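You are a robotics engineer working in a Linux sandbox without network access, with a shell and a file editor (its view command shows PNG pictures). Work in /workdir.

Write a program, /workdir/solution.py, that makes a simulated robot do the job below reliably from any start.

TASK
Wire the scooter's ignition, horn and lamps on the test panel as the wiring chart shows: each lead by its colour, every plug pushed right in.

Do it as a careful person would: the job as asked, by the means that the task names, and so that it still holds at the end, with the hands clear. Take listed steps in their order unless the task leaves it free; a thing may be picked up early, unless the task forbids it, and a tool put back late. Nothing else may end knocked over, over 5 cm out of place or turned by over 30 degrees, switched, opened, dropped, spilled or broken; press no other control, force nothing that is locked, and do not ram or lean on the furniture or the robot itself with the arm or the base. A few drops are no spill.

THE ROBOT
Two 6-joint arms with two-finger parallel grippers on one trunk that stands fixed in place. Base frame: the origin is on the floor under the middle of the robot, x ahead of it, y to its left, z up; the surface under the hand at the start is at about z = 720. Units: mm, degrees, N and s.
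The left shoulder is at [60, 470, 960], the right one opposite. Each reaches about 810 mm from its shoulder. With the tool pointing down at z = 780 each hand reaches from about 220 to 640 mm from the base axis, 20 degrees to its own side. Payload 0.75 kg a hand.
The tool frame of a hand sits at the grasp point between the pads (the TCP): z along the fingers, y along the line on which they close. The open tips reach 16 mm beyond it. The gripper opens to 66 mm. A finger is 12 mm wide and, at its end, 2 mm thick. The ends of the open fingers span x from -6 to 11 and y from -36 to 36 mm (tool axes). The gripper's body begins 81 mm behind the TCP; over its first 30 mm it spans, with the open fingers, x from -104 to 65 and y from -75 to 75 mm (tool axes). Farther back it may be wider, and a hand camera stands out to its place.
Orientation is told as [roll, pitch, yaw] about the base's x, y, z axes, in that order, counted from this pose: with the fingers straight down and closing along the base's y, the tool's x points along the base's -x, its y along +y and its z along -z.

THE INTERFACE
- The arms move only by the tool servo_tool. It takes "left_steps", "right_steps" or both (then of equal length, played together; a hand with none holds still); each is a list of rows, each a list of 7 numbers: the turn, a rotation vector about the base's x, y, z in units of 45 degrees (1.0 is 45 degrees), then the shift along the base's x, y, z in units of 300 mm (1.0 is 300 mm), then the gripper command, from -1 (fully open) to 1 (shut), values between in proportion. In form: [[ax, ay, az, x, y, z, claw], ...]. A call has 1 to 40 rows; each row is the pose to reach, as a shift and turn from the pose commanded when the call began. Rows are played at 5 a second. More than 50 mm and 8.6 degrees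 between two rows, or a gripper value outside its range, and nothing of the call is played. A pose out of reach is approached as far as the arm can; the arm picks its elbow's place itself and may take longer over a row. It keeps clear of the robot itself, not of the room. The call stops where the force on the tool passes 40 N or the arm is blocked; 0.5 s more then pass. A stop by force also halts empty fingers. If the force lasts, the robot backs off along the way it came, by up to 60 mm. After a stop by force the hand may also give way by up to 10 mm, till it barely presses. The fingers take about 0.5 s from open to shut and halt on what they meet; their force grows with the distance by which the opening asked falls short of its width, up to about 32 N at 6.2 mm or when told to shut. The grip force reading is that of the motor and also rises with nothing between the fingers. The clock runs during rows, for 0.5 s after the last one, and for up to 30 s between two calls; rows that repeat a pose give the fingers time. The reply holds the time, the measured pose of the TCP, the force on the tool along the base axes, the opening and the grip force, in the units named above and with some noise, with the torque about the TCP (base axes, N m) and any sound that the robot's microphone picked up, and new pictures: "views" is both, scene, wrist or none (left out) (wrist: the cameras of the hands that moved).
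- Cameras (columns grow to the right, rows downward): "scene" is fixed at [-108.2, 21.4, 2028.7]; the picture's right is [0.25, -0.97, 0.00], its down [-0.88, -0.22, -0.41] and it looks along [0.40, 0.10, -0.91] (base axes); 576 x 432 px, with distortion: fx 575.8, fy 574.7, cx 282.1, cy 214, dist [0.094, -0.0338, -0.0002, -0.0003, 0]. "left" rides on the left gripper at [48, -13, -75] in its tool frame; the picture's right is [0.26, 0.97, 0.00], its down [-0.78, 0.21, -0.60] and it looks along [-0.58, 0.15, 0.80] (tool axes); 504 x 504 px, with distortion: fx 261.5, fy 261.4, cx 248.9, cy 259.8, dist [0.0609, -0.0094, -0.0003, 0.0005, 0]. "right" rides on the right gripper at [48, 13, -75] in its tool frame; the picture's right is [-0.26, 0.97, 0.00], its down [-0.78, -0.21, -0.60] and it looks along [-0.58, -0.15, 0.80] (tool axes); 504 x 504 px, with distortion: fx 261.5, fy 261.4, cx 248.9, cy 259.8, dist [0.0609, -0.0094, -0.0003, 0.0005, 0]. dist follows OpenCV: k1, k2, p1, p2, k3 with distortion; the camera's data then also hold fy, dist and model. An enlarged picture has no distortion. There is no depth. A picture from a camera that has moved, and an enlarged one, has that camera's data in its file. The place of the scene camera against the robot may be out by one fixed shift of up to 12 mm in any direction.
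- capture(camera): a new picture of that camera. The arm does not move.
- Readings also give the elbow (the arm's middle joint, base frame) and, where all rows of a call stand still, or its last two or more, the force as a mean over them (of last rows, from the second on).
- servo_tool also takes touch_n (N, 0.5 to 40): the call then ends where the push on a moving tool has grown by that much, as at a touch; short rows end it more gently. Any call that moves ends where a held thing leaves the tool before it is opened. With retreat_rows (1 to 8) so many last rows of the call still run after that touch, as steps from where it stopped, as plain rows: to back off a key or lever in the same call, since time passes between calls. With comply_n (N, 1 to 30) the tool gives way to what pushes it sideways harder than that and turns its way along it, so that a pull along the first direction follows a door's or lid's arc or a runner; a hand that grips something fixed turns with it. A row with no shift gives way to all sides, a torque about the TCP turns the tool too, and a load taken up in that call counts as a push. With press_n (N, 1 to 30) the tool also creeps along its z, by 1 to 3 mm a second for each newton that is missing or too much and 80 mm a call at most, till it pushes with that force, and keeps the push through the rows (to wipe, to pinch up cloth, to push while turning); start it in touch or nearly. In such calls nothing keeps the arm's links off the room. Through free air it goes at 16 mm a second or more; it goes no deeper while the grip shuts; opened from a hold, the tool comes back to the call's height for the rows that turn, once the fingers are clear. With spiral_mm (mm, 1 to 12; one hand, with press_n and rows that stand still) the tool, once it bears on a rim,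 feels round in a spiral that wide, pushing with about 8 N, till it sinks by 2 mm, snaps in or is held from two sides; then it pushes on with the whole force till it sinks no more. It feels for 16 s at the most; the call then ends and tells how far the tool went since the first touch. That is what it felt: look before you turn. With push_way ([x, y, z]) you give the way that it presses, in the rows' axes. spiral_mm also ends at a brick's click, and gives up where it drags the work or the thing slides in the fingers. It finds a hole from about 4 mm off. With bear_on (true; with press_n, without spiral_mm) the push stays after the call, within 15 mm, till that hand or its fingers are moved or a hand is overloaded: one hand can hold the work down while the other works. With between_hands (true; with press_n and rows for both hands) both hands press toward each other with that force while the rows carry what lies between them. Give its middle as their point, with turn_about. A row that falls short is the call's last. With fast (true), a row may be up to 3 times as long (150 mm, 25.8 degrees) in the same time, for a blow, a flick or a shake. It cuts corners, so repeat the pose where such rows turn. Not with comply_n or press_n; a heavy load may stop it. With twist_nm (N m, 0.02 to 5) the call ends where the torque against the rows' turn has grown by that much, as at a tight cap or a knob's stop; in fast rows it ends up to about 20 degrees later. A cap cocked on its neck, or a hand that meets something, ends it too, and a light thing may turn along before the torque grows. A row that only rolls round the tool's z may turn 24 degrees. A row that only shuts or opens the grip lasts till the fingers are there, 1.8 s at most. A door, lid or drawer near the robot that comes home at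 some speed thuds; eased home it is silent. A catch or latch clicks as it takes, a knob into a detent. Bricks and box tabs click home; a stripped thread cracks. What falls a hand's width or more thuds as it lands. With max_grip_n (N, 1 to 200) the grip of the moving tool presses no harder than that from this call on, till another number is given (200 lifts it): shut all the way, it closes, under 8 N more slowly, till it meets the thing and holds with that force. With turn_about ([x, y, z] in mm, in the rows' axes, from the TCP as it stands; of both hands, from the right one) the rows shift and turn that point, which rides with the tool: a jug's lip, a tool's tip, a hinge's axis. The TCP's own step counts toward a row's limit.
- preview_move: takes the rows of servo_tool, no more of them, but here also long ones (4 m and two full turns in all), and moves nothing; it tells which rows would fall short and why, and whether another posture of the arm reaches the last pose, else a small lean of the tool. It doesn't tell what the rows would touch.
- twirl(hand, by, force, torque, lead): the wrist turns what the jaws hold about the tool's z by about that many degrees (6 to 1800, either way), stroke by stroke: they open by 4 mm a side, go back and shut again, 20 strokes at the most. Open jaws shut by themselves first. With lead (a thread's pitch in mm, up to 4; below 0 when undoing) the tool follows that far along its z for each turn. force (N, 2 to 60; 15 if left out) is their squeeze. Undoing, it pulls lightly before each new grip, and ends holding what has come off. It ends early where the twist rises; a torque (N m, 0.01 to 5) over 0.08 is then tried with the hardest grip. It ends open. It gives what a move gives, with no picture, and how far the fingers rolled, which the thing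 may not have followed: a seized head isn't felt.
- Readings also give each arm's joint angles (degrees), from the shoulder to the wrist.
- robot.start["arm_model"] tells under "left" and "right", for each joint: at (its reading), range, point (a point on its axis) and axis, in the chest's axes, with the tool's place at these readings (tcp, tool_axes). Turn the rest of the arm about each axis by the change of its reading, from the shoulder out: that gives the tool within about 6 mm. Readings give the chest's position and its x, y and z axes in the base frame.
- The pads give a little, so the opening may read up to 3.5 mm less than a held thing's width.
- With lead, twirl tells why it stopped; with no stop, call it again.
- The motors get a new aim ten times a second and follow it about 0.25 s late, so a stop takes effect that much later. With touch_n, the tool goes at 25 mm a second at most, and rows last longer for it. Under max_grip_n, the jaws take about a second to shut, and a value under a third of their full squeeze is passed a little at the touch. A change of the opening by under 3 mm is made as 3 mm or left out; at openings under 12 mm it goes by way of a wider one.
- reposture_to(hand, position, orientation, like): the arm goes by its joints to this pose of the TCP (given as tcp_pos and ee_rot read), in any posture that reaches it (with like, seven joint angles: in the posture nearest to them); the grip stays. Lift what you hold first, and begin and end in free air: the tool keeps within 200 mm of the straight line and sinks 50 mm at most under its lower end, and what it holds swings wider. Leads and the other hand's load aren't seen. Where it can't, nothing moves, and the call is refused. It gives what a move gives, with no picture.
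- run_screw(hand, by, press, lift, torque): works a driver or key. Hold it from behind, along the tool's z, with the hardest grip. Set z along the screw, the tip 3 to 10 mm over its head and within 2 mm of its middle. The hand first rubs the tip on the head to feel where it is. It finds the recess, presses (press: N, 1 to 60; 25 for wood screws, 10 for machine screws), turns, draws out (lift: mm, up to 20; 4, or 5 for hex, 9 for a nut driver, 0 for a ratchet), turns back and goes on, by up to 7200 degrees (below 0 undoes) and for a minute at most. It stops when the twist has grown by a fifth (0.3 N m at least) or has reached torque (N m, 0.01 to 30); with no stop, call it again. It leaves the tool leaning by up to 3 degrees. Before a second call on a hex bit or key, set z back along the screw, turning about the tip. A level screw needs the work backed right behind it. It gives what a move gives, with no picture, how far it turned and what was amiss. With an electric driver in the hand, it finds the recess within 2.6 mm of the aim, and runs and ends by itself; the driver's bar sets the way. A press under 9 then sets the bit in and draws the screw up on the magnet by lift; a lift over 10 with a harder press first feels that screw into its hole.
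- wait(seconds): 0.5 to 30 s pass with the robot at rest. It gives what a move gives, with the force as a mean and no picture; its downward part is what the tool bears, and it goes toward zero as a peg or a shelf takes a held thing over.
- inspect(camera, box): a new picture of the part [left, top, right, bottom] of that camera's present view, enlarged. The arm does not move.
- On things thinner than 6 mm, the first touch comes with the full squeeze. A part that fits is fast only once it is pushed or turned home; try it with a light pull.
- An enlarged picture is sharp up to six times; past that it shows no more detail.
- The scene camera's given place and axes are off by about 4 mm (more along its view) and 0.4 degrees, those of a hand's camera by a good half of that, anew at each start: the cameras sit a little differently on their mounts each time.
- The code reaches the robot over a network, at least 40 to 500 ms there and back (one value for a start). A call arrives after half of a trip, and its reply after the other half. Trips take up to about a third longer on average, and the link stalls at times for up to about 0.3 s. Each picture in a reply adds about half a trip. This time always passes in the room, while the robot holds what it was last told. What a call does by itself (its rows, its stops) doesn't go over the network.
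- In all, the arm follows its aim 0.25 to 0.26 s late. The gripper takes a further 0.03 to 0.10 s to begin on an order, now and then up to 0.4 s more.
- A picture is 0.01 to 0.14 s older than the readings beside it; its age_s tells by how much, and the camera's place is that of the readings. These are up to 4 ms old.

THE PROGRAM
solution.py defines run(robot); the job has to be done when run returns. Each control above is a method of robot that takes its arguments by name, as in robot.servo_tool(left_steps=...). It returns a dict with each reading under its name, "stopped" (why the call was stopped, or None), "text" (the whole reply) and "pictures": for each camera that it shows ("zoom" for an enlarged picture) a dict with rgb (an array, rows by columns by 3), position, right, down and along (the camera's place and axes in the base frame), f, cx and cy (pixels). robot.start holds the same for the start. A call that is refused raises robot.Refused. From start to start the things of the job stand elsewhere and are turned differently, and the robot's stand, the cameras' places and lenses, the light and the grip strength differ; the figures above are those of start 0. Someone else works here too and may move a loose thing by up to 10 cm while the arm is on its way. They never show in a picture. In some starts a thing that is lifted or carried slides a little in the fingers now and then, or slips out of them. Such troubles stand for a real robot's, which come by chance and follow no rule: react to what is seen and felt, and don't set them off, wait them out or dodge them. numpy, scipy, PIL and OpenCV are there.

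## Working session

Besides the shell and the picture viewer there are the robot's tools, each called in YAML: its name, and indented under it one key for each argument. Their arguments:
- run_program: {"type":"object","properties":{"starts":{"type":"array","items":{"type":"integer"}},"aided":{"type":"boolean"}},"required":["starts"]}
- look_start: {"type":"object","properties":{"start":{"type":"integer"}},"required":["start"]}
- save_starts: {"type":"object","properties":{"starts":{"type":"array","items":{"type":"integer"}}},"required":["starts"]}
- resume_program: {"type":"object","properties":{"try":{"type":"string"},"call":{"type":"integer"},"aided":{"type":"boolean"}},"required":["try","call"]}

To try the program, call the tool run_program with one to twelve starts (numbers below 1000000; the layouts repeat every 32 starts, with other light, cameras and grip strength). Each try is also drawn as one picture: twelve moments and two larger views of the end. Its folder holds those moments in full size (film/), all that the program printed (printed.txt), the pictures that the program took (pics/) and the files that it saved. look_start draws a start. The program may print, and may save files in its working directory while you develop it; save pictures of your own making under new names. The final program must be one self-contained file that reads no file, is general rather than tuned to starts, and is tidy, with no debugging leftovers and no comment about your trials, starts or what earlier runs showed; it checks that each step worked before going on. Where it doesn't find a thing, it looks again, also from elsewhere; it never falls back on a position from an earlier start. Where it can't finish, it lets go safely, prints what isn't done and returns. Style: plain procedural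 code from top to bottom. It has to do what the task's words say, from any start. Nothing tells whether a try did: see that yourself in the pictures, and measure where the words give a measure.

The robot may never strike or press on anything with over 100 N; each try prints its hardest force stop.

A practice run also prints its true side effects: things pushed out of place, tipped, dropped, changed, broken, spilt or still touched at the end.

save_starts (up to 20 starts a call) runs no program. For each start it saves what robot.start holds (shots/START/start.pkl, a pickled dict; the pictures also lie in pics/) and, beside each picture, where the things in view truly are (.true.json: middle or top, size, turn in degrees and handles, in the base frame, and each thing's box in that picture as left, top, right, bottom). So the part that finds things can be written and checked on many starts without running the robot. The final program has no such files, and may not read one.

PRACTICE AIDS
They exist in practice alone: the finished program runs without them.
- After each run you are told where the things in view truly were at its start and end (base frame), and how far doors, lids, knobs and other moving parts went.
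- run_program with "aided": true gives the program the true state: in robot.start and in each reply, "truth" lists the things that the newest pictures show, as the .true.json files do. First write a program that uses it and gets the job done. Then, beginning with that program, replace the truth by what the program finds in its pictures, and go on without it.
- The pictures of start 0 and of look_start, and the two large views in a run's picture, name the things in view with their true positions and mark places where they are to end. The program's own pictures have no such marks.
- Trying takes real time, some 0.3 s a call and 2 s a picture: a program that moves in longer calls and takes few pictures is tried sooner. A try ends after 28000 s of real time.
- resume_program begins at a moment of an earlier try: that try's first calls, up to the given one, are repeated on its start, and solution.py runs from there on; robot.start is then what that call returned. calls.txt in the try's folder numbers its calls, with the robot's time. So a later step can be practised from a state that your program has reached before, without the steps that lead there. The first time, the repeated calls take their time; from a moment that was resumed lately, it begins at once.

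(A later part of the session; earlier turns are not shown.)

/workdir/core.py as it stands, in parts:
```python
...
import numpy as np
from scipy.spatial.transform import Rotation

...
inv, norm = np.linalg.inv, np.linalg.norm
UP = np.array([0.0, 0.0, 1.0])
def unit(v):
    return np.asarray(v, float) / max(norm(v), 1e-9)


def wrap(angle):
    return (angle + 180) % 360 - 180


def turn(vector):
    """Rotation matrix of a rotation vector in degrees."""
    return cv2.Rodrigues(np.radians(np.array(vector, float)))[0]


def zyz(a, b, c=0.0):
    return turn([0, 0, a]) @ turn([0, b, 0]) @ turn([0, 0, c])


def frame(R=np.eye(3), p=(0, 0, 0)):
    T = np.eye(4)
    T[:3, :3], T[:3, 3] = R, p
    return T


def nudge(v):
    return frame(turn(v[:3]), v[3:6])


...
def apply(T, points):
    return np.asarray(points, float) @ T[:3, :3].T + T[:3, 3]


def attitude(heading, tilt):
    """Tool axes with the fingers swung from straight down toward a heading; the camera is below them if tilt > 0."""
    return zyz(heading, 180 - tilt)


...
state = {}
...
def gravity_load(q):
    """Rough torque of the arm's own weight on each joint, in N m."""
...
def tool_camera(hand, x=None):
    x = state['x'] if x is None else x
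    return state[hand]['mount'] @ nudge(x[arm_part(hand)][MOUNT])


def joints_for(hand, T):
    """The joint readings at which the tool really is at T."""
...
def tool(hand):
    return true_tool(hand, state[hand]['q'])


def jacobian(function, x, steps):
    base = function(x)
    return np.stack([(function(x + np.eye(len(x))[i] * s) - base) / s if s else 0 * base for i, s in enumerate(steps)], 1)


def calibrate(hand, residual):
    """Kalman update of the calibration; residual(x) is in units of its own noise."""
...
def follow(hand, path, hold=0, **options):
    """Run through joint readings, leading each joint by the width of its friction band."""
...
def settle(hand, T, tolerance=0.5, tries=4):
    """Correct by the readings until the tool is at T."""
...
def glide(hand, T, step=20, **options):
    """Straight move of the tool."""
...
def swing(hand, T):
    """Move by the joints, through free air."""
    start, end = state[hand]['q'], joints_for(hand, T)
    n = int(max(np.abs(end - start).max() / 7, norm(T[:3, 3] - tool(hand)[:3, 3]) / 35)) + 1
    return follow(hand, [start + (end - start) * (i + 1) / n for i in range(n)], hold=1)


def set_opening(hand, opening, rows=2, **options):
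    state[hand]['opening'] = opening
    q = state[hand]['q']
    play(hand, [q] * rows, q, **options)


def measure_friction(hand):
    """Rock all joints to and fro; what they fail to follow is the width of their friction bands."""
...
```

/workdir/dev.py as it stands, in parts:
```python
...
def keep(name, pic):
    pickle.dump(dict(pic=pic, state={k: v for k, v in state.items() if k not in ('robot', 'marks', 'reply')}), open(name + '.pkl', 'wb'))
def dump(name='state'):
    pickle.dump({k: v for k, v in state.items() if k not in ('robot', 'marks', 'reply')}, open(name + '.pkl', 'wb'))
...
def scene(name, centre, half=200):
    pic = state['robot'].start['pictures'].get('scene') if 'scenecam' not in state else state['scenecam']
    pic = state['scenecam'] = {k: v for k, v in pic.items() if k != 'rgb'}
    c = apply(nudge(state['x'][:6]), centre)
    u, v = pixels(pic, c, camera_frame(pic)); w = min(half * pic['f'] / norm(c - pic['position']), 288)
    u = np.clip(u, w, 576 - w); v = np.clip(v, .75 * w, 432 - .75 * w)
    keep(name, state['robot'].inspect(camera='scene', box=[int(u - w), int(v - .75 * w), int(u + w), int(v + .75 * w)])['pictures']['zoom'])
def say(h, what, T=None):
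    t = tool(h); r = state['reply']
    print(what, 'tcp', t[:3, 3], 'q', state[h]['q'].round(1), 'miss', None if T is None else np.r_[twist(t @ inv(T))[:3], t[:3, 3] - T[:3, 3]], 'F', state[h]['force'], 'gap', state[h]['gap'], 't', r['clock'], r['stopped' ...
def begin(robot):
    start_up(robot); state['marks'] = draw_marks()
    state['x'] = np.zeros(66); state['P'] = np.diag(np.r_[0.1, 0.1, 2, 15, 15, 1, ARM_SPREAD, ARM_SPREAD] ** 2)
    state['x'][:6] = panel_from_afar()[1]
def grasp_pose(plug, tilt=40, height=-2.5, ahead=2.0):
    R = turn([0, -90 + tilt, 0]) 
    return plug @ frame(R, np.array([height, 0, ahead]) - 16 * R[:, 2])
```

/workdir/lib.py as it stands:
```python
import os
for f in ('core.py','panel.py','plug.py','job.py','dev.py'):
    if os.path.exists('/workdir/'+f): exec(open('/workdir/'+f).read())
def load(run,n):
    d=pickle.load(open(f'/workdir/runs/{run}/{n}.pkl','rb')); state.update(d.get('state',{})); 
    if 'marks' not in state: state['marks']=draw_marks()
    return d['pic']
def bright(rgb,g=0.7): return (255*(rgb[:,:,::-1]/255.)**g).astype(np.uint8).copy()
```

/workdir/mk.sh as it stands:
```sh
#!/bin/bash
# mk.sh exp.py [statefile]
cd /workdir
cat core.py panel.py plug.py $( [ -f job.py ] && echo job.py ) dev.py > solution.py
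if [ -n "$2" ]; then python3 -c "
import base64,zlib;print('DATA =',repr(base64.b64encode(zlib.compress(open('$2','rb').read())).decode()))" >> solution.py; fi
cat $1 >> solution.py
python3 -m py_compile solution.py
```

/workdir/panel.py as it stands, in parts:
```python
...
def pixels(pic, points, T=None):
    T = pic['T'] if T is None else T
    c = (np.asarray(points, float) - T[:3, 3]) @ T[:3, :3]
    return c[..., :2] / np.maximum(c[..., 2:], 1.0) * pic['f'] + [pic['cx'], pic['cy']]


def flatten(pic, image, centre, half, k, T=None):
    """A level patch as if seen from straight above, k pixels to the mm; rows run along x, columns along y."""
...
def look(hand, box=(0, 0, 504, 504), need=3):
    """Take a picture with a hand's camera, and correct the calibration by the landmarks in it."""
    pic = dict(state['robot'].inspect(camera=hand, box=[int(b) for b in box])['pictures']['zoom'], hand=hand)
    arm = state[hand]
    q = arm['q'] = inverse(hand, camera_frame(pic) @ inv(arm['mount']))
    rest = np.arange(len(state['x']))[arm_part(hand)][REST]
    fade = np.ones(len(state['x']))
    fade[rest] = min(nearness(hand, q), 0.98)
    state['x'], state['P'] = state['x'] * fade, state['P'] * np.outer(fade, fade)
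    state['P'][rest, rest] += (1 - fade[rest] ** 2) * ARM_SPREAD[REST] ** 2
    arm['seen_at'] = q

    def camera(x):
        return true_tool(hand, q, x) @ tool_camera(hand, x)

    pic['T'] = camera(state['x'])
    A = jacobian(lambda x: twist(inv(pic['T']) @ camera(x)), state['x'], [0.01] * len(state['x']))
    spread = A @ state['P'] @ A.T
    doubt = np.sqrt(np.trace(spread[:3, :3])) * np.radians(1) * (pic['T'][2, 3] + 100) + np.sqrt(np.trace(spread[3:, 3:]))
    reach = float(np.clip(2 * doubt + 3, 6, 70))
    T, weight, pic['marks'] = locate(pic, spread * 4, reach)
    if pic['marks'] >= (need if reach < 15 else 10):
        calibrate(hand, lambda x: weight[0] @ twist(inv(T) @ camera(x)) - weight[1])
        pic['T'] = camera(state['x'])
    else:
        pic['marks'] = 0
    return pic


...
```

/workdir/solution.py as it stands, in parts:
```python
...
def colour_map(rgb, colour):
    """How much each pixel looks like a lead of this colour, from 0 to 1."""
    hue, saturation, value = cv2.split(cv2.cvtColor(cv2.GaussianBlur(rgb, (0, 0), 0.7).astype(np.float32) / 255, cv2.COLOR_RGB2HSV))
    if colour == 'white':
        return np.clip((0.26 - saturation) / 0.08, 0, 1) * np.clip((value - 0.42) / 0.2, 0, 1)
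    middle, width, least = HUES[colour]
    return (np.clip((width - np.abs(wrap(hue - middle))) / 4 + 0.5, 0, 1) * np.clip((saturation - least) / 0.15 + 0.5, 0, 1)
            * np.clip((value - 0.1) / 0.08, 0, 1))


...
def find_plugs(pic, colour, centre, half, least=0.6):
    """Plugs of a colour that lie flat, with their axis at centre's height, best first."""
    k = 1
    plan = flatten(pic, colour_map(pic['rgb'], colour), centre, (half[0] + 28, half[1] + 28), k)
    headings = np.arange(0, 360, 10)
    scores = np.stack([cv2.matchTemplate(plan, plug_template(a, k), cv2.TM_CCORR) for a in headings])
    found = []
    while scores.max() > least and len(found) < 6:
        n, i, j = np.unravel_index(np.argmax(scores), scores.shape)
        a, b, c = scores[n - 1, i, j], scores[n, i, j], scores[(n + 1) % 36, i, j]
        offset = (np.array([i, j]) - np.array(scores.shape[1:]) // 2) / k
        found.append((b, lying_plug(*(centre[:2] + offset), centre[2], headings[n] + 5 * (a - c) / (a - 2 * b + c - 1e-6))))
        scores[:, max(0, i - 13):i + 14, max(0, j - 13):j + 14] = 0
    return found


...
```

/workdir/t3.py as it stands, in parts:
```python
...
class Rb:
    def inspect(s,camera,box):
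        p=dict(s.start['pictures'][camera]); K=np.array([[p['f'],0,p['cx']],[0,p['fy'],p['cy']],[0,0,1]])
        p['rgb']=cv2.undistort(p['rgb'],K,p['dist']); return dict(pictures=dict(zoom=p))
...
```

View /workdir/tmp/m.png

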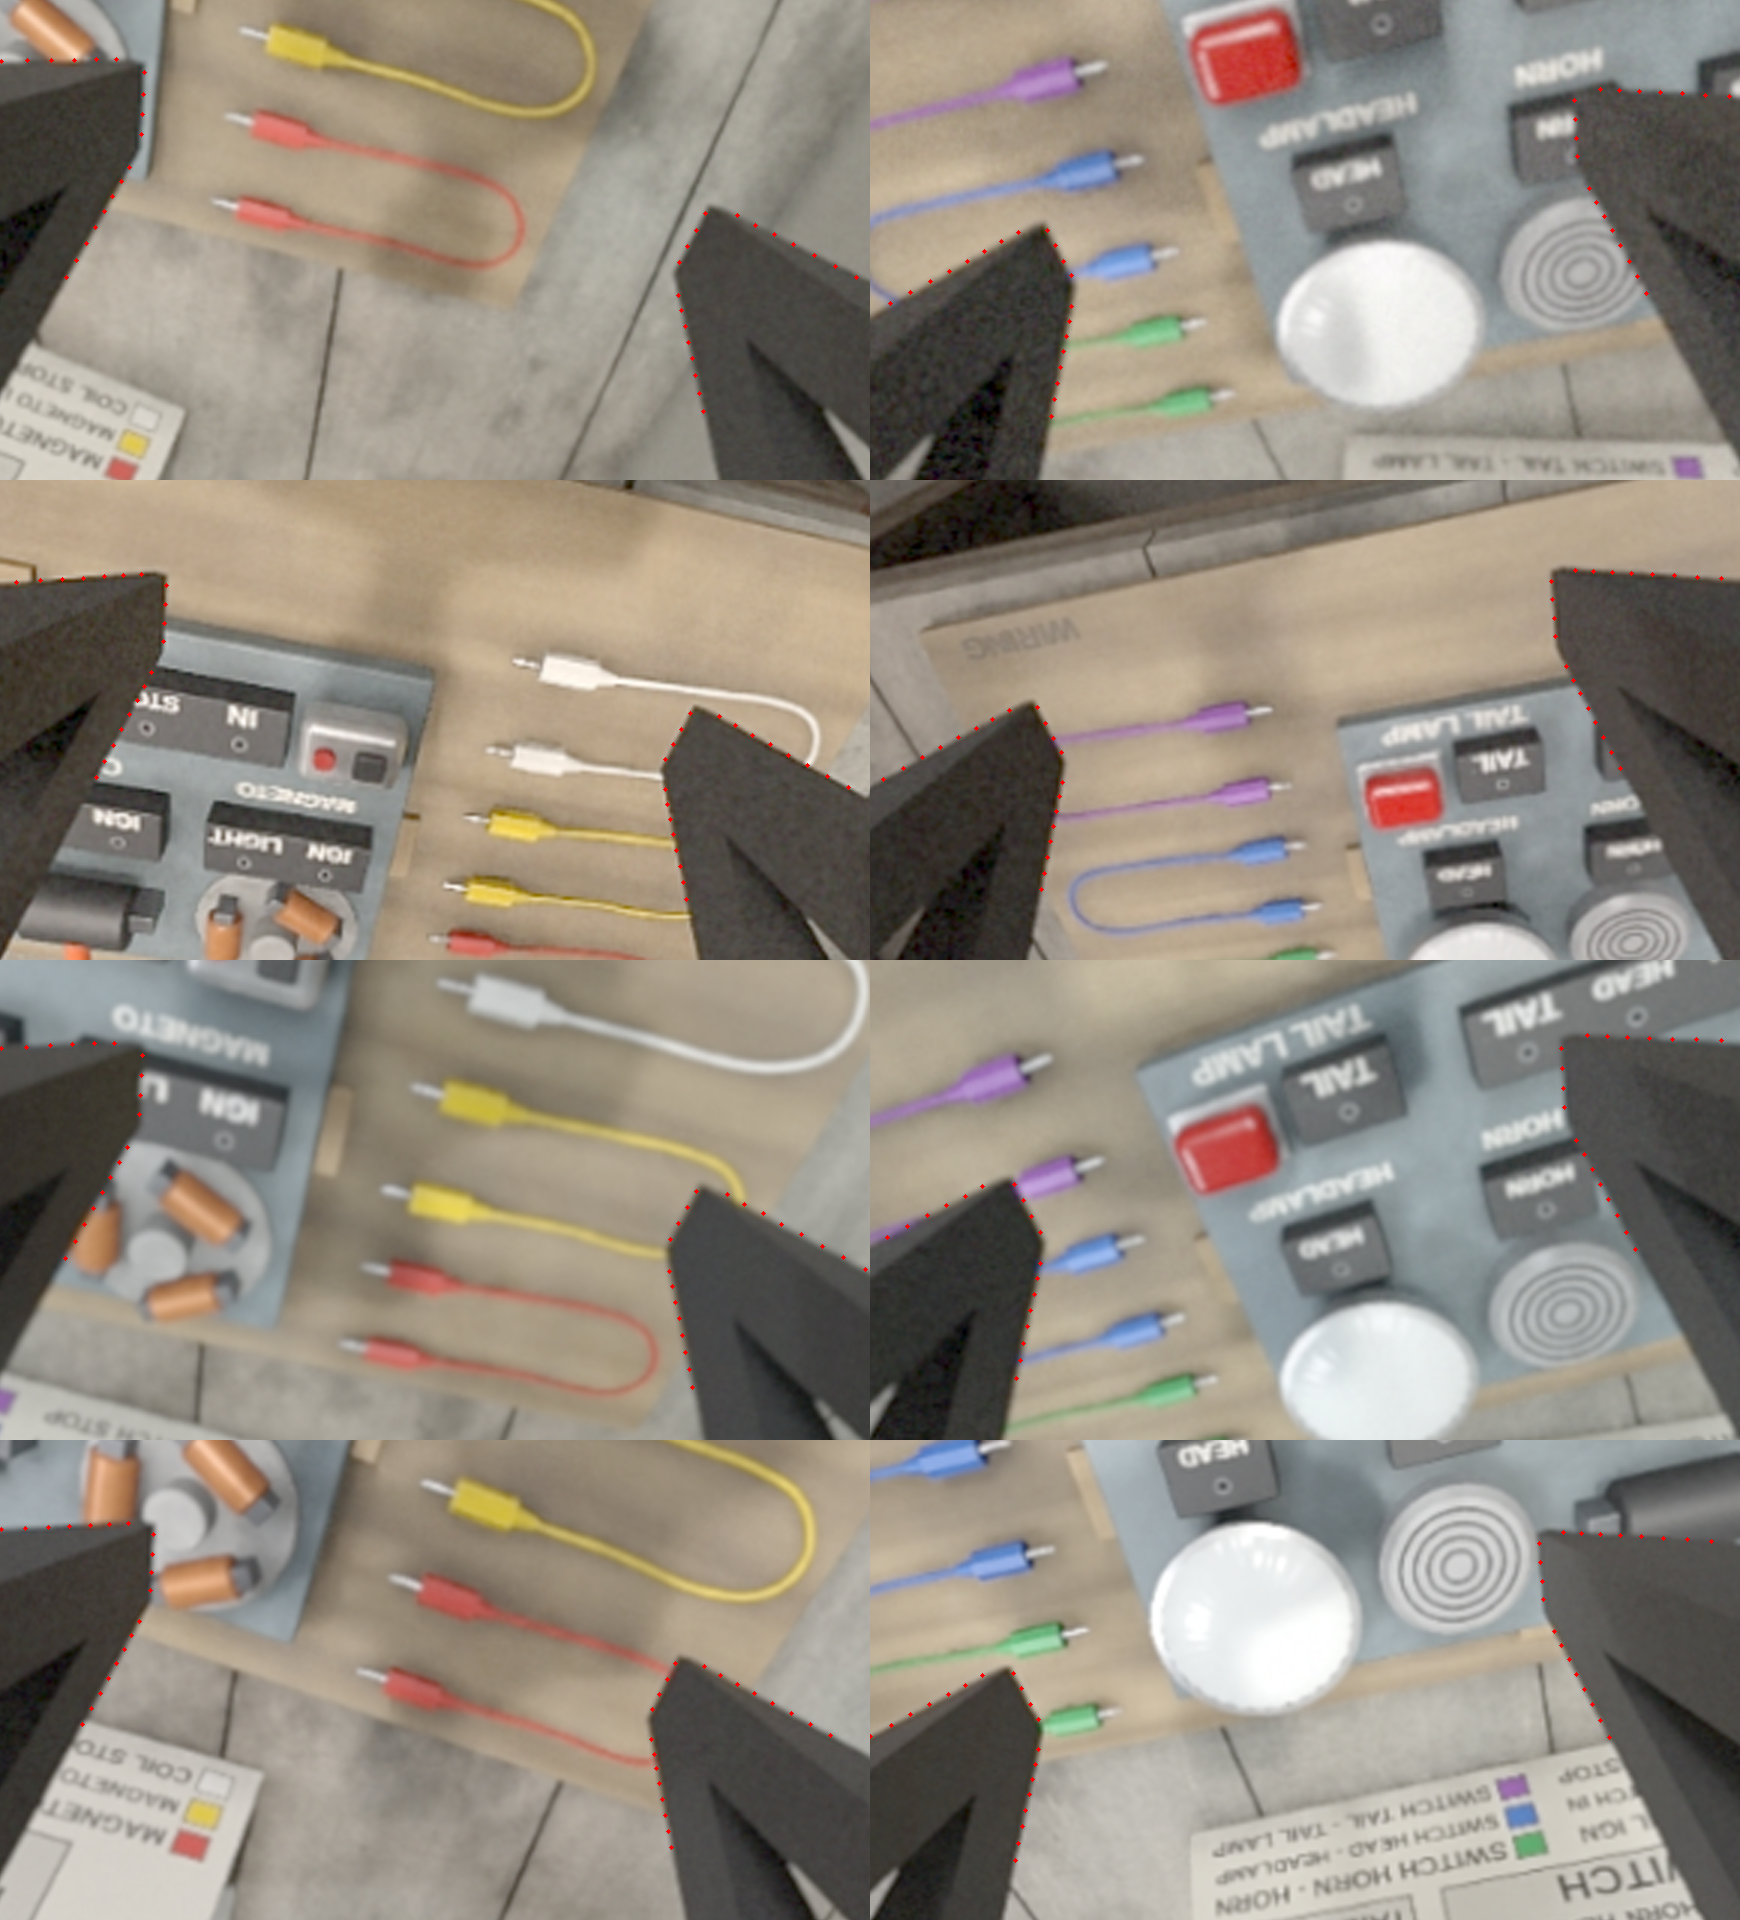

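```bash
cd /workdir; cp plug.py plug_old.py; cat > plug.py <<'EOF'


# ---------------------------------------------------------------- outlines

def sample(image, uv):
    uv = uv.astype(np.float32).reshape(len(uv), -1, 2)
    return cv2.remap(image, uv, None, cv2.INTER_LINEAR)


def spaced(lines):
    """Points along lines given as (start, end, count), and the lines' directions there."""
    return np.array([(a + (b - a) * s, unit(b - a)) for a, b, n in lines for s in (np.arange(n) + 0.7) / (n + 0.4)]).transpose(1, 0, 2)


def find_edges(pic, points, ways, reach):
    """The strongest edges within reach mm of the given edge points: pixels, normals, strengths and pixels to the mm."""
    uv = pixels(pic, points)
    along = pixels(pic, points + ways) - uv
    along /= norm(along, axis=1)[:, None] + 1e-9
    normal = along[:, ::-1] * [1, -1]
    scale = pic['f'] / norm(points.mean(0) - pic['T'][:3, 3])
    reach = max(reach * scale, 1.2)
    offsets = np.arange(-np.ceil(reach) - 3, np.ceil(reach) + 3.1, 0.5)
    across = uv[:, None] + normal[:, None] * offsets[:, None]
    image = np.sqrt(pic['rgb'].astype(np.float32))
    profile = np.mean([sample(image, across + along[:, None] * s * scale) for s in (-0.6, -0.3, 0, 0.3, 0.6)], 0)
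    slope = norm(gaussian_filter1d(profile, 1.5, axis=1, order=1), axis=2)
    crest = (slope[:, 1:-1] >= slope[:, 2:]) & (slope[:, 1:-1] > slope[:, :-2])
    i = (np.sqrt(slope[:, 1:-1]) * crest * np.exp(-0.7 * (offsets[1:-1] / reach) ** 2)).argmax(1) + 1
    a, b, c = (slope[np.arange(len(i)), i + k] for k in (-1, 0, 1))
    shift = offsets[i] + np.clip(0.25 * (a - c) / (a - 2 * b + c - 1e-9), -0.5, 0.5)
    return uv + normal * shift[:, None], normal, b, scale


def fit_outline(pics, outline, P, spread, reaches):
    """Fit a thing's pose to its edges in the pictures. Gives the pose and the share of its edges that were met."""
    v, prior = np.zeros(6), 1 / np.array(spread, float)
    for reach in reaches:
        pose, seen = P @ nudge(v), []
        for pic in pics:
            points, ways = outline(apply(inv(pose), pic['T'][:3, 3]))
            seen.append((pic, points, *find_edges(pic, apply(pose, points), ways @ pose[:3, :3].T, reach)))

        def misses(v):
            return np.concatenate([((pixels(pic, apply(P @ nudge(v), points)) - uv) * normal).sum(1) / np.hypot(0.3, 0.06 * scale)
                                   for pic, points, uv, normal, _, scale in seen])

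        clear = np.clip(np.concatenate([s[4] for s in seen]) / 0.2 - 0.3, 0, 1)
        for tolerance in np.array([5, 3, 2]) * max(reach, 0.6):
            weight = clear / np.sqrt(1 + (misses(v) / tolerance) ** 4)
            A = np.vstack([jacobian(misses, v, [0.01] * 6) * weight[:, None], np.diag(prior)])
            v = v - np.linalg.lstsq(A, np.r_[weight * misses(v), prior * v], rcond=None)[0]
    return P @ nudge(v), float(np.mean(clear / (1 + (misses(v) / 1.6) ** 4)))


def finger_outline(eye):
    corners = np.array([[12.2, 47.2, -6], [8.9, 33.35, 16], [-1.4, 33.25, 16], [-9.3, 35.45, -6]])
    return spaced([(a * [1, s, 1], b * [1, s, 1], n) for s in (-1, 1) for a, b, n in zip(corners, corners[1:], (8, 5, 8))])


def find_fingers(hand, pics):
    """Correct the camera's place on the hand by the open fingertips, which stay dark in all the pictures."""
    dark = np.max([cv2.GaussianBlur(pic['rgb'], (0, 0), 0.6).mean(2) for pic in pics], 0).clip(0, 100).astype(np.float32)
    pic = dict(pics[0], rgb=cv2.merge([dark] * 3), T=state[hand]['mount'])
    points, ways = finger_outline(None)
    outward = np.cross(ways, points - pic['T'][:3, 3]) * np.sign(points[:, 1:2])
    outward /= norm(outward, axis=1)[:, None]
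    shifts = np.mgrid[-8:8.1:0.7, -8:8.1:0.7, -8:8.1:2].reshape(3, -1).T @ pic['T'][:3, :3].T
    outer, inner = (sample(dark, pixels(pic, shifts[:, None] + points + s * outward)) for s in (1, -1))
    start = frame(p=shifts[np.abs((outer - inner).mean(1)).argmax()])
    P, share = fit_outline([pic], finger_outline, start, [0.3] * 3 + [3] * 3, [1, 0.7, 0.5])
    if share > 0.6:
        tip = apply(inv(pic['T']) @ P, FINGERTIP)
        calibrate(hand, lambda x: (apply(inv(tool_camera(hand, x)), FINGERTIP) - tip) / [0.2, 0.2, 0.7])
    return share, P


# ---------------------------------------------------------------- plugs
# A plug's frame sits in the middle of its eight-sided body, z toward the pin, x out of one of the flats.

RADIUS, BODY, PIN_TIP, TAIL = 6.5, 12.5, 26.5, 22.5
FINGERTIP = np.array([3.7, 0.0, 16.0])
HUES = {'red': (3, 10, 0.5), 'yellow': (48, 7, 0.6), 'green': (131, 25, 0.35), 'blue': (221, 11, 0.45), 'purple': (284, 25, 0.35)}


def colour_map(rgb, colour):
    """How much each pixel looks like a lead of this colour, from 0 to 1."""
    hue, saturation, value = cv2.split(cv2.cvtColor(cv2.GaussianBlur(rgb, (0, 0), 0.7).astype(np.float32) / 255, cv2.COLOR_RGB2HSV))
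    if colour == 'white':
        return np.clip((0.26 - saturation) / 0.08, 0, 1) * np.clip((value - 0.42) / 0.2, 0, 1)
    middle, width, least = HUES[colour]
    return (np.clip((width - np.abs(wrap(hue - middle))) / 4 + 0.5, 0, 1) * np.clip((saturation - least) / 0.15 + 0.5, 0, 1)
            * np.clip((value - 0.1) / 0.08, 0, 1))


def heading_of(v):
    return np.degrees(np.arctan2(v[1], v[0]))


def plug_frame(centre, axis, up=UP):
    side = unit(np.cross(axis, up + np.array([1e-6, 2e-6, 0])))
    return frame(np.c_[np.cross(side, axis), side, axis], centre)


def lying_plug(x, y, z, heading):
    return plug_frame((x, y, z), zyz(heading, 90)[:, 2])


def plug_outline(eye):
    """The edges of a plug that are seen from this place in its frame."""
    flats = np.array([zyz(45 * i, 90)[:, 2] for i in range(8)])
    corners = RADIUS * (flats + np.roll(flats, -1, 0)) / (1 + np.sqrt(0.5))
    facing = flats @ eye - RADIUS > 0.08 * norm(eye)
    end = BODY * UP
    lines = [(corners[i] - end, corners[i] + end, 8) for i in range(8) if facing[i] or facing[i - 7]]
    lines += [(corners[i - 1] + s * end, corners[i] + s * end, 3) for i in range(8) for s in (-1, 1)
              if facing[i] or (s * eye[2] - BODY > 0.35 * norm(eye) and s > 0)]
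    side = unit(np.cross(UP, eye))
    hidden = max(0, BODY + eye[2]) / max(norm(eye[:2]), 1) * RADIUS / (TAIL - BODY)
    if hidden < 0.6:
        base, top = [4.4 * side - end, -4.4 * side - end], [2.5 * side - TAIL * UP, -2.5 * side - TAIL * UP]
        lines += [(a + (b - a) * hidden, b, 3) for a, b in zip(base, top)]
    return spaced(lines or [(corners[i - 1] - end, corners[i] - end, 3) for i in range(8)])


def plug_likeness(pic, tint, centres, axes):
    """For many poses at once: how much of the plug's shape has the colour, less how much of its surroundings has."""
    inside = [(a, b, 0) for a in (-10, -5, 0, 5, 10) for b in (-5, 0, 5)] + [(-16, 2, 0), (-16, -2, 0), (-20, 0, 0), (-24, 0, 0)]
    outside = [(a, s * b, c) for s in (-1, 1) for a, b, c in
               [(-9, 9.5, 0), (-3, 9.5, 0), (3, 9.5, 0), (9, 9.5, 0), (-16, 6.5, -1), (-21, 5.5, -1), (15, 3.5, 1), (15, 5.5, 1)]]
    a, b, beyond = np.array(inside + outside, float).T[:, :, None]
    view = centres - pic['T'][:3, 3]
    view /= norm(view, axis=1)[:, None]
    side = np.cross(axes, view)
    side /= norm(side, axis=1)[:, None] + 1e-9
    cap = np.cross(view, side) * RADIUS * np.abs((axes * view).sum(1))[:, None]
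    values = sample(tint, pixels(pic, centres[:, None] + a * axes[:, None] + b * side[:, None] + beyond * cap[:, None]))
    return values[:, :len(inside)].mean(1) - values[:, len(inside):].mean(1)


def match_plug(pics, colour, P, spread, sway):
    """The pose near P whose shape fits the colour best. spread: how far its middle may be off (3 x 3); sway: its direction."""
    random = np.random.default_rng(0)
    tints = [cv2.GaussianBlur(colour_map(pic['rgb'], colour), (0, 0), 0.8 * pic['f'] / norm(P[:3, 3] - pic['T'][:3, 3])) for pic in pics]
    guesses = np.r_[P[:3, 3], P[:3, 2]] + np.c_[random.normal(size=(3000, 3)) @ spread, random.normal(size=(3000, 3)) * sway]
    for size in (1.5, 1.0, 0.6, 0.3, 0):
        guesses[:, 3:] /= norm(guesses[:, 3:], axis=1)[:, None]
        scores = np.mean([plug_likeness(pic, tint, guesses[:, :3], guesses[:, 3:]) for pic, tint in zip(pics, tints)], 0)
        best = guesses[np.argsort(-scores)[:40]]
        guesses = np.repeat(best, 25, 0) + random.normal(size=(1000, 6)) * size * [1, 1, 1, 0.08, 0.08, 0.08]
    middle = best[:8].mean(0)
    return plug_frame(middle[:3], unit(middle[3:]), P[:3, 0]), scores.max()


def fit_plug(pics, P, spread=(10, 10, 15, 4, 4, 4)):
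    return max((fit_outline(pics, plug_outline, P @ nudge([0, 0, roll, 0, 0, 0]), spread, [2, 1.4, 1, 0.6, 0.4]) for roll in (-15, 0, 15)),
               key=lambda fit: fit[1])


def plug_template(heading, k):
    grid = np.stack(np.mgrid[-28 * k:28 * k + 1, -28 * k:28 * k + 1], -1) / k @ turn([0, 0, heading])[:2, :2]
    along, across = grid[..., 0], np.abs(grid[..., 1])
    width = np.where(along > -BODY, RADIUS + 0.6, np.interp(along, [-TAIL - 0.1, -TAIL, -BODY], [1.5, 2.5, 4.5]))
    inside = np.clip((width - across) * k + 0.5, 0, 1) * np.clip((BODY - along) * k + 0.5, 0, 1) * (along > -TAIL - 3)
    around = (1 - inside) * (across < 12) * (along > -TAIL - 3) * (along < BODY + 7) * ((along < BODY) | (across > 2))
    return (inside / inside.sum() - around / around.sum()).astype(np.float32)


def find_plugs(pic, colour, centre, half, least=0.6):
    """Plugs of a colour that lie flat, with their axis at centre's height, best first."""
    k = 1
    plan = flatten(pic, colour_map(pic['rgb'], colour), centre, (half[0] + 28, half[1] + 28), k)
    headings = np.arange(0, 360, 10)
    scores = np.stack([cv2.matchTemplate(plan, plug_template(a, k), cv2.TM_CCORR) for a in headings])
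    found = []
    while scores.max() > least and len(found) < 6:
        n, i, j = np.unravel_index(np.argmax(scores), scores.shape)
        a, b, c = scores[n - 1, i, j], scores[n, i, j], scores[(n + 1) % 36, i, j]
        offset = (np.array([i, j]) - np.array(scores.shape[1:]) // 2) / k
        found.append((b, lying_plug(*(centre[:2] + offset), centre[2], headings[n] + 5 * (a - c) / (a - 2 * b + c - 1e-6))))
        scores[:, max(0, i - 13):i + 14, max(0, j - 13):j + 14] = 0
    return found
EOF
sed -i 's/^from scipy.spatial.transform import Rotation/from scipy.ndimage import gaussian_filter1d\nfrom scipy.spatial.transform import Rotation/' core.py
sed -i "s/if pic\['marks'\] >= (need if reach < 15 else 10):/if pic['marks'] >= (need if reach < 15 else 6 if reach < 35 else 10):/" panel.py
cat >> lib.py <<'EOF'
def overlay(pic,P,k=3,half=40,g=0.7):
    im=cv2.resize(bright(pic['rgb'],g),None,fx=k,fy=k,interpolation=cv2.INTER_CUBIC)
    X,_=plug_outline(apply(inv(P),pic['T'][:3,3])); X=np.vstack([X,[[0,0,PIN_TIP]]])
    for u in pixels(pic,apply(P,X)): cv2.circle(im,tuple(((u+.5)*k).astype(int)),1,(255,0,255),-1)
    c=(pixels(pic,P[:3,3])+.5)*k; s=half*k*pic['f']/norm(P[:3,3]-pic['T'][:3,3])
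    M=np.array([[s/200,0,c[0]-s],[0,s/200,c[1]-s]])
    return cv2.warpAffine(im,M,(400,400),flags=cv2.WARP_INVERSE_MAP|cv2.INTER_LINEAR)
def sheet(ims,cols,name='m'):
    H=max(i.shape[0] for i in ims);W=max(i.shape[1] for i in ims)
    ims=[np.pad(i,((0,H-i.shape[0]),(0,W-i.shape[1]),(0,0))) for i in ims]
    while len(ims)%cols: ims.append(ims[0]*0)
    cv2.imwrite(f'/workdir/tmp/{name}.png',np.vstack([np.hstack(ims[i:i+cols]) for i in range(0,len(ims),cols)]))
EOF
cat > t9.py <<'EOF'
exec(open('/workdir/lib.py').read())
import time
ims=[]
for n in ('up','shut','over'):
    pic=load('008_start7',n); pic['T']=tool_camera('left')
    t=time.process_time()
    P,s=match_plug([pic],'yellow',inv(grasp_pose(np.eye(4))),np.eye(3)*4,0.15); t1=time.process_time()
    Q,q=fit_plug([pic],P); print(n,s,P[:3,3],P[:3,2],q,Q[:3,3],Q[:3,2],apply(Q,[0,0,PIN_TIP]),t1-t,time.process_time()-t1); ims+=[overlay(pic,P),overlay(pic,Q)]
for n in ('hover','down'):
    pic=load('008_start7',n)
    P,s=match_plug([pic],'yellow',lying_plug(25,250,-25,-70),np.eye(3)*4,0.3)
    Q,q=fit_plug([pic],P); print(n,s,P[:3,3],P[:3,2],q,Q[:3,3],Q[:3,2]); ims+=[overlay(pic,P),overlay(pic,Q)]
sheet(ims,4)
EOF
python3 t9.py
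```

```text
up 0.87392765 [-2.75  0.46 20.09] [ 0.86 -0.    0.52] 0.8547191463521625 [-2.09  0.14 16.12] [0.77 0.01 0.64] [18.22  0.3  33.14] 0.03668724400000001 0.06761644600000005
shut 0.8370696 [-1.17  0.34 19.05] [0.72 0.02 0.7 ] 0.5544226346932121 [-3.27  0.83 18.87] [0.72 0.03 0.69] [15.88  1.55 37.17] 0.029180060999999924 0.04847044700000003
over 0.32558963 [-2.04 -0.05 20.18] [0.88 0.02 0.48] 0.7910212691752306 [-2.44  0.01 16.76] [ 0.77 -0.    0.64] [17.86 -0.03 33.79] 0.026101830999999964 0.04384258600000002
hover 0.9833758 [ 20.58 251.45 -28.06] [-0.02 -0.94 -0.34] 0.7647354134034823 [ 20.62 253.1  -28.01] [-0.03 -0.93 -0.37]
down 0.9681966 [ 20.28 250.51 -30.42] [-0.01 -0.99 -0.16] 0.6796484934406136 [ 20.6  252.43 -28.04] [-0.04 -0.93 -0.36]
```

View /workdir/tmp/m.png

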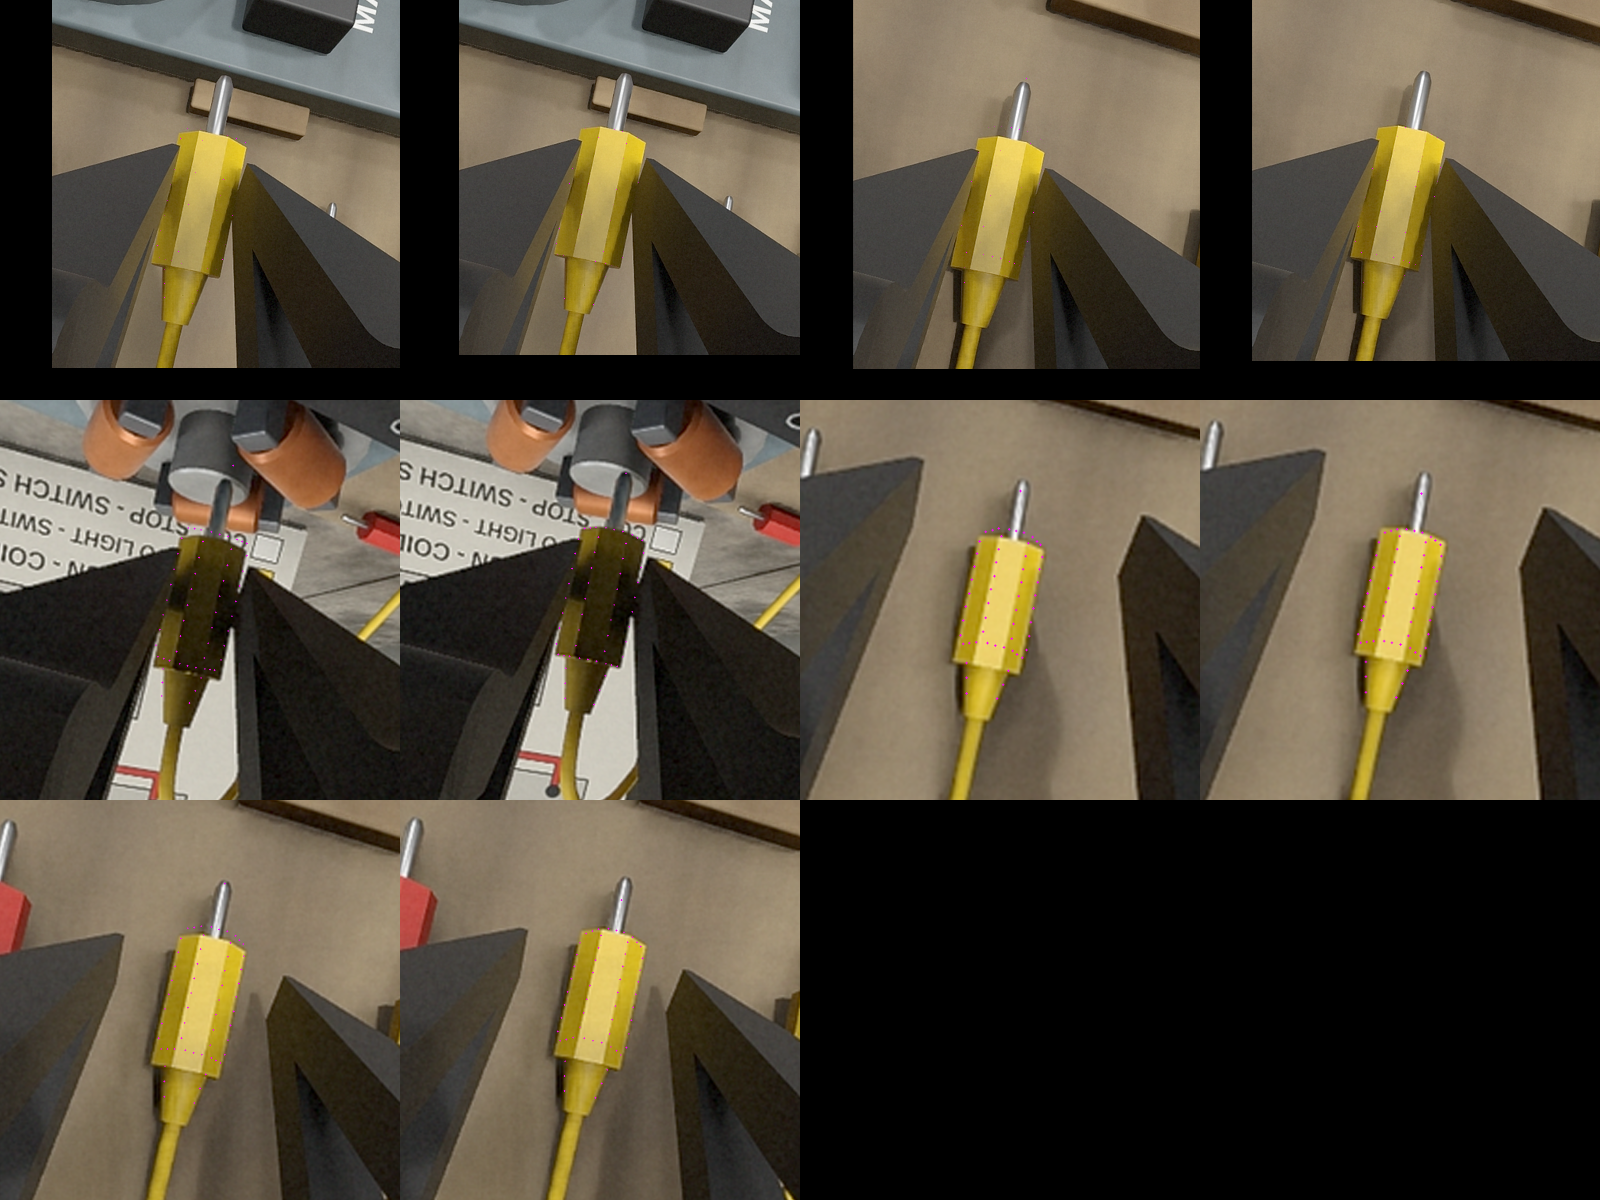

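```bash
cd /workdir; python3 - <<'EOF'
s=open('plug.py').read()
old=s[s.index("def fit_plug("):s.index("def plug_template")]
new='''def fit_plug(pics, P, pitches=(-30, -15, 0, 15, 30)):
    """Fit a plug's edges, starting from several rolls and from several slopes toward the camera."""
    P = plug_frame(P[:3, 3], P[:3, 2], pics[0]['T'][:3, 3] - P[:3, 3])
    spread = (10, 10, 15, 4, 4, 4)
    fits = [fit_outline(pics, plug_outline, P @ nudge([0, pitch, 0, 0, 0, 0]) @ nudge([0, 0, roll, 0, 0, 0]), spread, [2.5, 1.7, 1])
            for pitch in pitches for roll in (-15, 0, 15)]
    fits = [fit_outline(pics, plug_outline, pose, spread, [1.5, 1, 0.6, 0.4]) for pose, _ in sorted(fits, key=lambda fit: -fit[1])[:3]]
    return max(fits, key=lambda fit: fit[1])


'''
open('plug.py','w').write(s.replace(old,new))
EOF
python3 t9.py
```

```text
up 0.87392765 [-2.75  0.46 20.09] [ 0.86 -0.    0.52] 0.8459704001192038 [-2.06  0.12 16.05] [0.76 0.01 0.64] [18.19  0.29 33.14] 0.04032483600000003 0.27677779700000005
shut 0.8370696 [-1.17  0.34 19.05] [0.72 0.02 0.7 ] 0.8562175922258833 [-2.    0.04 15.9 ] [0.76 0.01 0.65] [18.17  0.24 33.08] 0.027830750000000015 0.1728634469999999
over 0.32558963 [-2.04 -0.05 20.18] [0.88 0.02 0.48] 0.7909288004358517 [-2.42 -0.01 16.68] [ 0.76 -0.    0.65] [17.81 -0.03 33.8 ] 0.02852301199999996 0.17844941800000003
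hover 0.9833758 [ 20.58 251.45 -28.06] [-0.02 -0.94 -0.34] 0.9916429453270789 [ 20.61 252.81 -28.04] [ 0.   -1.   -0.01]
down 0.9681966 [ 20.28 250.51 -30.42] [-0.01 -0.99 -0.16] 0.9804841941929839 [ 20.53 252.77 -28.59] [-0.   -1.   -0.01]
```

```bash
cd /workdir; python3 - <<'EOF'
s=open('dev.py').read()
s=s[:s.index("def grasp_pose")]+'''def grasp_pose(plug, tilt=40, height=-1.4, ahead=3.0):
    R = turn([0, -90 + tilt, 0])
    return plug @ frame(R, np.array([height, 0, ahead]) - R @ FINGERTIP)
def viewpoint(target, R, distance):
    return frame(R, np.array(target, float) - distance * R[:, 2] - 10 * R[:, 0])
def held(h, name=None, colour='red', H=None):
    pic = dict(state['robot'].inspect(camera=h, box=[160, 100, 360, 300])['pictures']['zoom'], T=tool_camera(h))
    if name: keep(name, pic)
    if H is None:
        H, s = match_plug([pic], colour, inv(grasp_pose(np.eye(4))), np.eye(3) * 3, 0.15)
        H, share = fit_plug([pic], H)
    else: H, share = fit_outline([pic], plug_outline, H, (10, 10, 15, 4, 4, 4), [2.5, 1.7, 1, .6, .4])
    print('held', share, H[:3, 3], H[:3, 2], 'tip', apply(H, [0, 0, PIN_TIP]))
    return H
def upright(H, xy, z, heading):
    """tool pose with the pin tip at xy, z"""
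    axis = H[:3, 2]; A = plug_frame(H[:3, 3], axis, -UP)
    return plug_frame((*xy, z + PIN_TIP), -UP, -zyz(heading, 90)[:, 2]) @ inv(A)
def tip(h, H, xy):
    P = tool(h) @ H
    return np.r_[apply(P, [0, 0, PIN_TIP]) - [*xy, 0], np.degrees(P[:2, 2])]
'''
open('dev.py','w').write(s)
EOF
cat > e7.py <<'EOF'
def run(robot):
    begin(robot); h = 'left'
    measure_friction(h); print('band', state[h]['band'], gravity_load(state[h]['q']))
    swing('right', inv(nudge(state['x'][:6])) @ frame(attitude(0, 0), (330, -380, 950)))
    pics = []
    for target, R, d in (((-10, 90, 0), attitude(0, 0), 190), ((-30, 20, 0), attitude(25, 25), 90), ((-30, 40, 0), attitude(25, 50), 70), ((-30, 100, 0), attitude(-60, 0), 100), ((-10, 140, 0), attitude(90, -35), 90)):
        T = viewpoint(target, R, d); swing(h, T); pic = look(h); print('marks', pic['marks']); say(h, 'seen', T); pics.append(pic); keep(f'c{len(pics)}', pic)
    print(state['x'][:36])
    print(find_fingers(h, pics)); print(state['x'][:36])
    P = lying_plug(63, 252, -25.3, -90)
    G = grasp_pose(P); state[h]['opening'] = 30
    T = frame(p=(0, 0, 40)) @ G; glide(h, T, hold=1); say(h, 'hover', T)
    pic = look(h, (60, 0, 420, 360)); keep('hover', pic); print('marks', pic['marks']); say(h, 'seen', T)
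    P, s = match_plug([pic], 'red', P, np.eye(3) * 4, 0.1); P, share = fit_plug([pic], P); print(s, share, P[:3, 3], P[:3, 2], P[:3, 0])
    G = grasp_pose(plug_frame(P[:3, 3], P[:3, 2]))
    T = frame(p=(0, 0, 6)) @ G; glide(h, T, step=10, hold=1); say(h, 'low', T)
    glide(h, G, step=3, hold=1); say(h, 'down', G); settle(h, G, tolerance=1, tries=2); say(h, 'down', G)
    set_opening(h, 0, rows=4); say(h, 'shut', G)
    T = frame(p=(0, 0, 50)) @ G; glide(h, T, hold=1); say(h, 'up', T)
    H = held(h, 'up'); scene('s1', P[:3, 3] + [0, 40, 40], 130)
    xy = (1, 162)
    glide(h, frame(attitude(50, 0), (20, 220, 70))); say(h, 'mid')
    T = upright(H, xy, 25, 20); glide(h, T, hold=1); say(h, 'over', T)
    pic = look(h); keep('over', pic); print('marks', pic['marks']); scene('s2', (0, 180, 30), 180)
    H = held(h, 'h2', H=H)
    T = upright(H, xy, 6, 20); glide(h, T, step=8, hold=1); print(tip(h, H, xy))
    pic = look(h, (100, 0, 400, 300)); keep('over2', pic); print('marks', pic['marks']); print(tip(h, H, xy))
    T = upright(H, xy, 3, 20)
    for _ in range(4):
        follow(h, [joints_for(h, T)], hold=1); print(tip(h, H, xy))
    pic = look(h, (160, 60, 360, 260)); keep('over3', pic); print('marks', pic['marks']); print(tip(h, H, xy))
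    state['H'] = H
    dump()
EOF
./mk.sh e7.py
```

```text
(no output)
```

run_program:
  starts: [7]

```text
start 7: the program ran to its end; ended at 56 s after 37 calls; force stops 0; side effects: el red a is still touched; picture: runs/011_start7/film.png
truly, at the start (base frame, mm): red lead middle [520.0, 468.0, 735.0]; red plug middle [496.0, 385.0, 739.0], turned 0.0 degrees; red plug middle [544.0, 385.0, 739.0], turned 0.0 degrees; yellow lead middle [430.0, 468.0, 735.0]; yellow plug middle [406.0, 385.0, 739.0], turned 0.0 degrees; yellow plug middle [454.0, 385.0, 739.0], turned 0.0 degrees; white lead middle [339.0, 468.0, 735.0]; white plug middle [316.0, 385.0, 739.0], turned 0.0 degrees; white plug middle [364.0, 385.0, 739.0], turned 0.0 degrees; green lead middle [519.0, -200.0, 735.0]; green plug middle [494.0, -116.0, 739.0], turned 0.0 degrees; green plug middle [542.0, -116.0, 739.0], turned 0.0 degrees; blue lead middle [429.0, -200.0, 735.0]; blue plug middle [404.0, -116.0, 739.0], turned 0.0 degrees; blue plug middle [452.0, -116.0, 739.0], turned 0.0 degrees; purple lead middle [338.0, -200.0, 735.0]
truly, at the end (base frame, mm): red lead middle [441.0, 358.0, 783.0]; red plug middle [433.0, 296.0, 796.0], turned -156.0 degrees; red plug middle [538.0, 363.0, 739.0], turned 71.0 degrees; yellow lead middle [430.0, 468.0, 735.0]; yellow plug middle [406.0, 385.0, 739.0], turned 0.0 degrees; yellow plug middle [454.0, 385.0, 739.0], turned 0.0 degrees; white lead middle [339.0, 468.0, 735.0]; white plug middle [316.0, 385.0, 739.0], turned 0.0 degrees; white plug middle [364.0, 385.0, 739.0], turned 0.0 degrees; green lead middle [519.0, -200.0, 735.0]; green plug middle [494.0, -116.0, 739.0], turned 0.0 degrees; green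 plug middle [542.0, -116.0, 739.0], turned 0.0 degrees; blue lead middle [429.0, -200.0, 735.0]; blue plug middle [404.0, -116.0, 739.0], turned 0.0 degrees; blue plug middle [452.0, -116.0, 739.0], turned 0.0 degrees; purple lead middle [338.0, -200.0, 735.0]
1.77 130.61 764.64   0.28   0.34  -0.41  -1.53   0.13  -1.55   0.     0.02   0.01   0.02  -0.05   0.     0.    -0.03   0.     0.    -0.01  -0.64  -0.04   0.07  -0.03   1.6
  -2.07   3.82   0.     0.03   0.05   0.07   0.04   0.14]
(0.9232927466806783, array([[ 1.  , -0.  ,  0.  , -0.09],
       [ 0.  ,  1.  , -0.  , -1.87],
       [-0.  ,  0.  ,  1.  , -3.  ],
       [ 0.  ,  0.  ,  0.  ,  1.  ]]))
[  0.06   0.08  -0.33 430.94 131.35 764.96   0.3    0.29  -0.32  -1.53   0.09  -1.56   0.     0.01   0.05   0.05  -0.09   0.    -0.    -0.04   0.     0.01  -0.01  -0.96  -0.05   0.05  -0.04   1.71
  -1.54   3.03   0.01   0.04   0.07   0.06   0.02   0.19]
hover tcp [ 63.47 262.3   24.35] q [  6.5  37.4  98.7 -46.   59.7 -50.6] miss [-0.05 -0.42  0.09  0.47  0.18  1.17] F [-3.1  0.1  1.8] gap 29.9 t 32.2 
marks 0
seen tcp [ 62.81 261.65  24.76] q [  6.5  37.3  98.8 -46.2  59.8 -50.5] miss [-0.17 -0.41  0.06 -0.19 -0.47  1.58] F [-3.1  0.1  1.8] gap 29.9 t 32.2 
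0.9941775 0.9833457377210671 [ 62.07 253.45 -27.93] [ 0.   -1.   -0.03] [ 0.08 -0.03  1.  ]
low tcp [ 61.56 263.56 -13.82] q [  6.2  42.2  98.1 -46.5  56.2 -48.4] miss [-0.42  0.26  0.06 -0.48  0.26 -0.68] F [-4.   0.7  1.2] gap 29.9 t 34.4 
down tcp [ 64.12 263.72 -18.98] q [  6.   42.9  97.8 -46.7  55.1 -47.8] miss [ 0.17 -0.39  0.06  2.07  0.42  0.17] F [-3.1  0.2  3.2] gap 29.9 t 35.7 
down tcp [ 62.44 263.1  -19.37] q [  6.   42.9  98.  -46.7  55.3 -48. ] miss [-0.01  0.01  0.16  0.4  -0.2  -0.23] F [ 0.6 -0.5  0.9] gap 29.9 t 37.9 
shut tcp [ 62.15 263.   -19.47] q [  6.   42.9  98.1 -46.8  55.2 -47.9] miss [-0.01  0.01  0.16  0.1  -0.3  -0.33] F [0.8 0.9 1.1] gap 12.6 t 39.6 
up tcp [ 60.26 262.74  27.5 ] q [  6.   36.4  99.  -44.   59.7 -53. ] miss [-0.3   0.57 -0.08 -1.79 -0.56 -3.35] F [ 4.2  0.5 -3.3] gap 12.6 t 41.1 
held 0.9135944008647101 [ 1.58  0.14 13.4 ] [0.78 0.01 0.62] tip [22.29  0.29 29.93]
mid tcp [ 22.77 222.36  71.88] q [-16.5  22.1 103.6   1.   54.3 -63.1] miss None F [ 5.2  0.3 -1.5] gap 12.6 t 44.8 
over tcp [ -6.02 158.4   64.4 ] q [ -46.9   21.6  128.4   89.3   45.  -139.1] miss [ 0.03  0.07 -1.05  1.85 -0.23  3.31] F [ 0.5 -0.2  1.7] gap 12.6 t 47.7 
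marks 0
held 0.8342886080085156 [ 1.45  0.14 13.63] [0.79 0.   0.61] tip [22.37  0.16 29.9 ]
[ 0.03  0.34  6.14  0.2  -0.1 ]
marks 5
[ 0.68  0.24  5.97  0.24 -0.04]
[-0.18  0.5   1.88  0.11  0.07]
[-1.    1.2   1.52 -0.32  0.45]
[ 0.09 -0.49  1.53 -0.21  0.09]
[-0.32  0.22  2.29 -0.24 -0.17]
marks 3
[-0.91  0.01  2.63 -0.26 -0.26]
```

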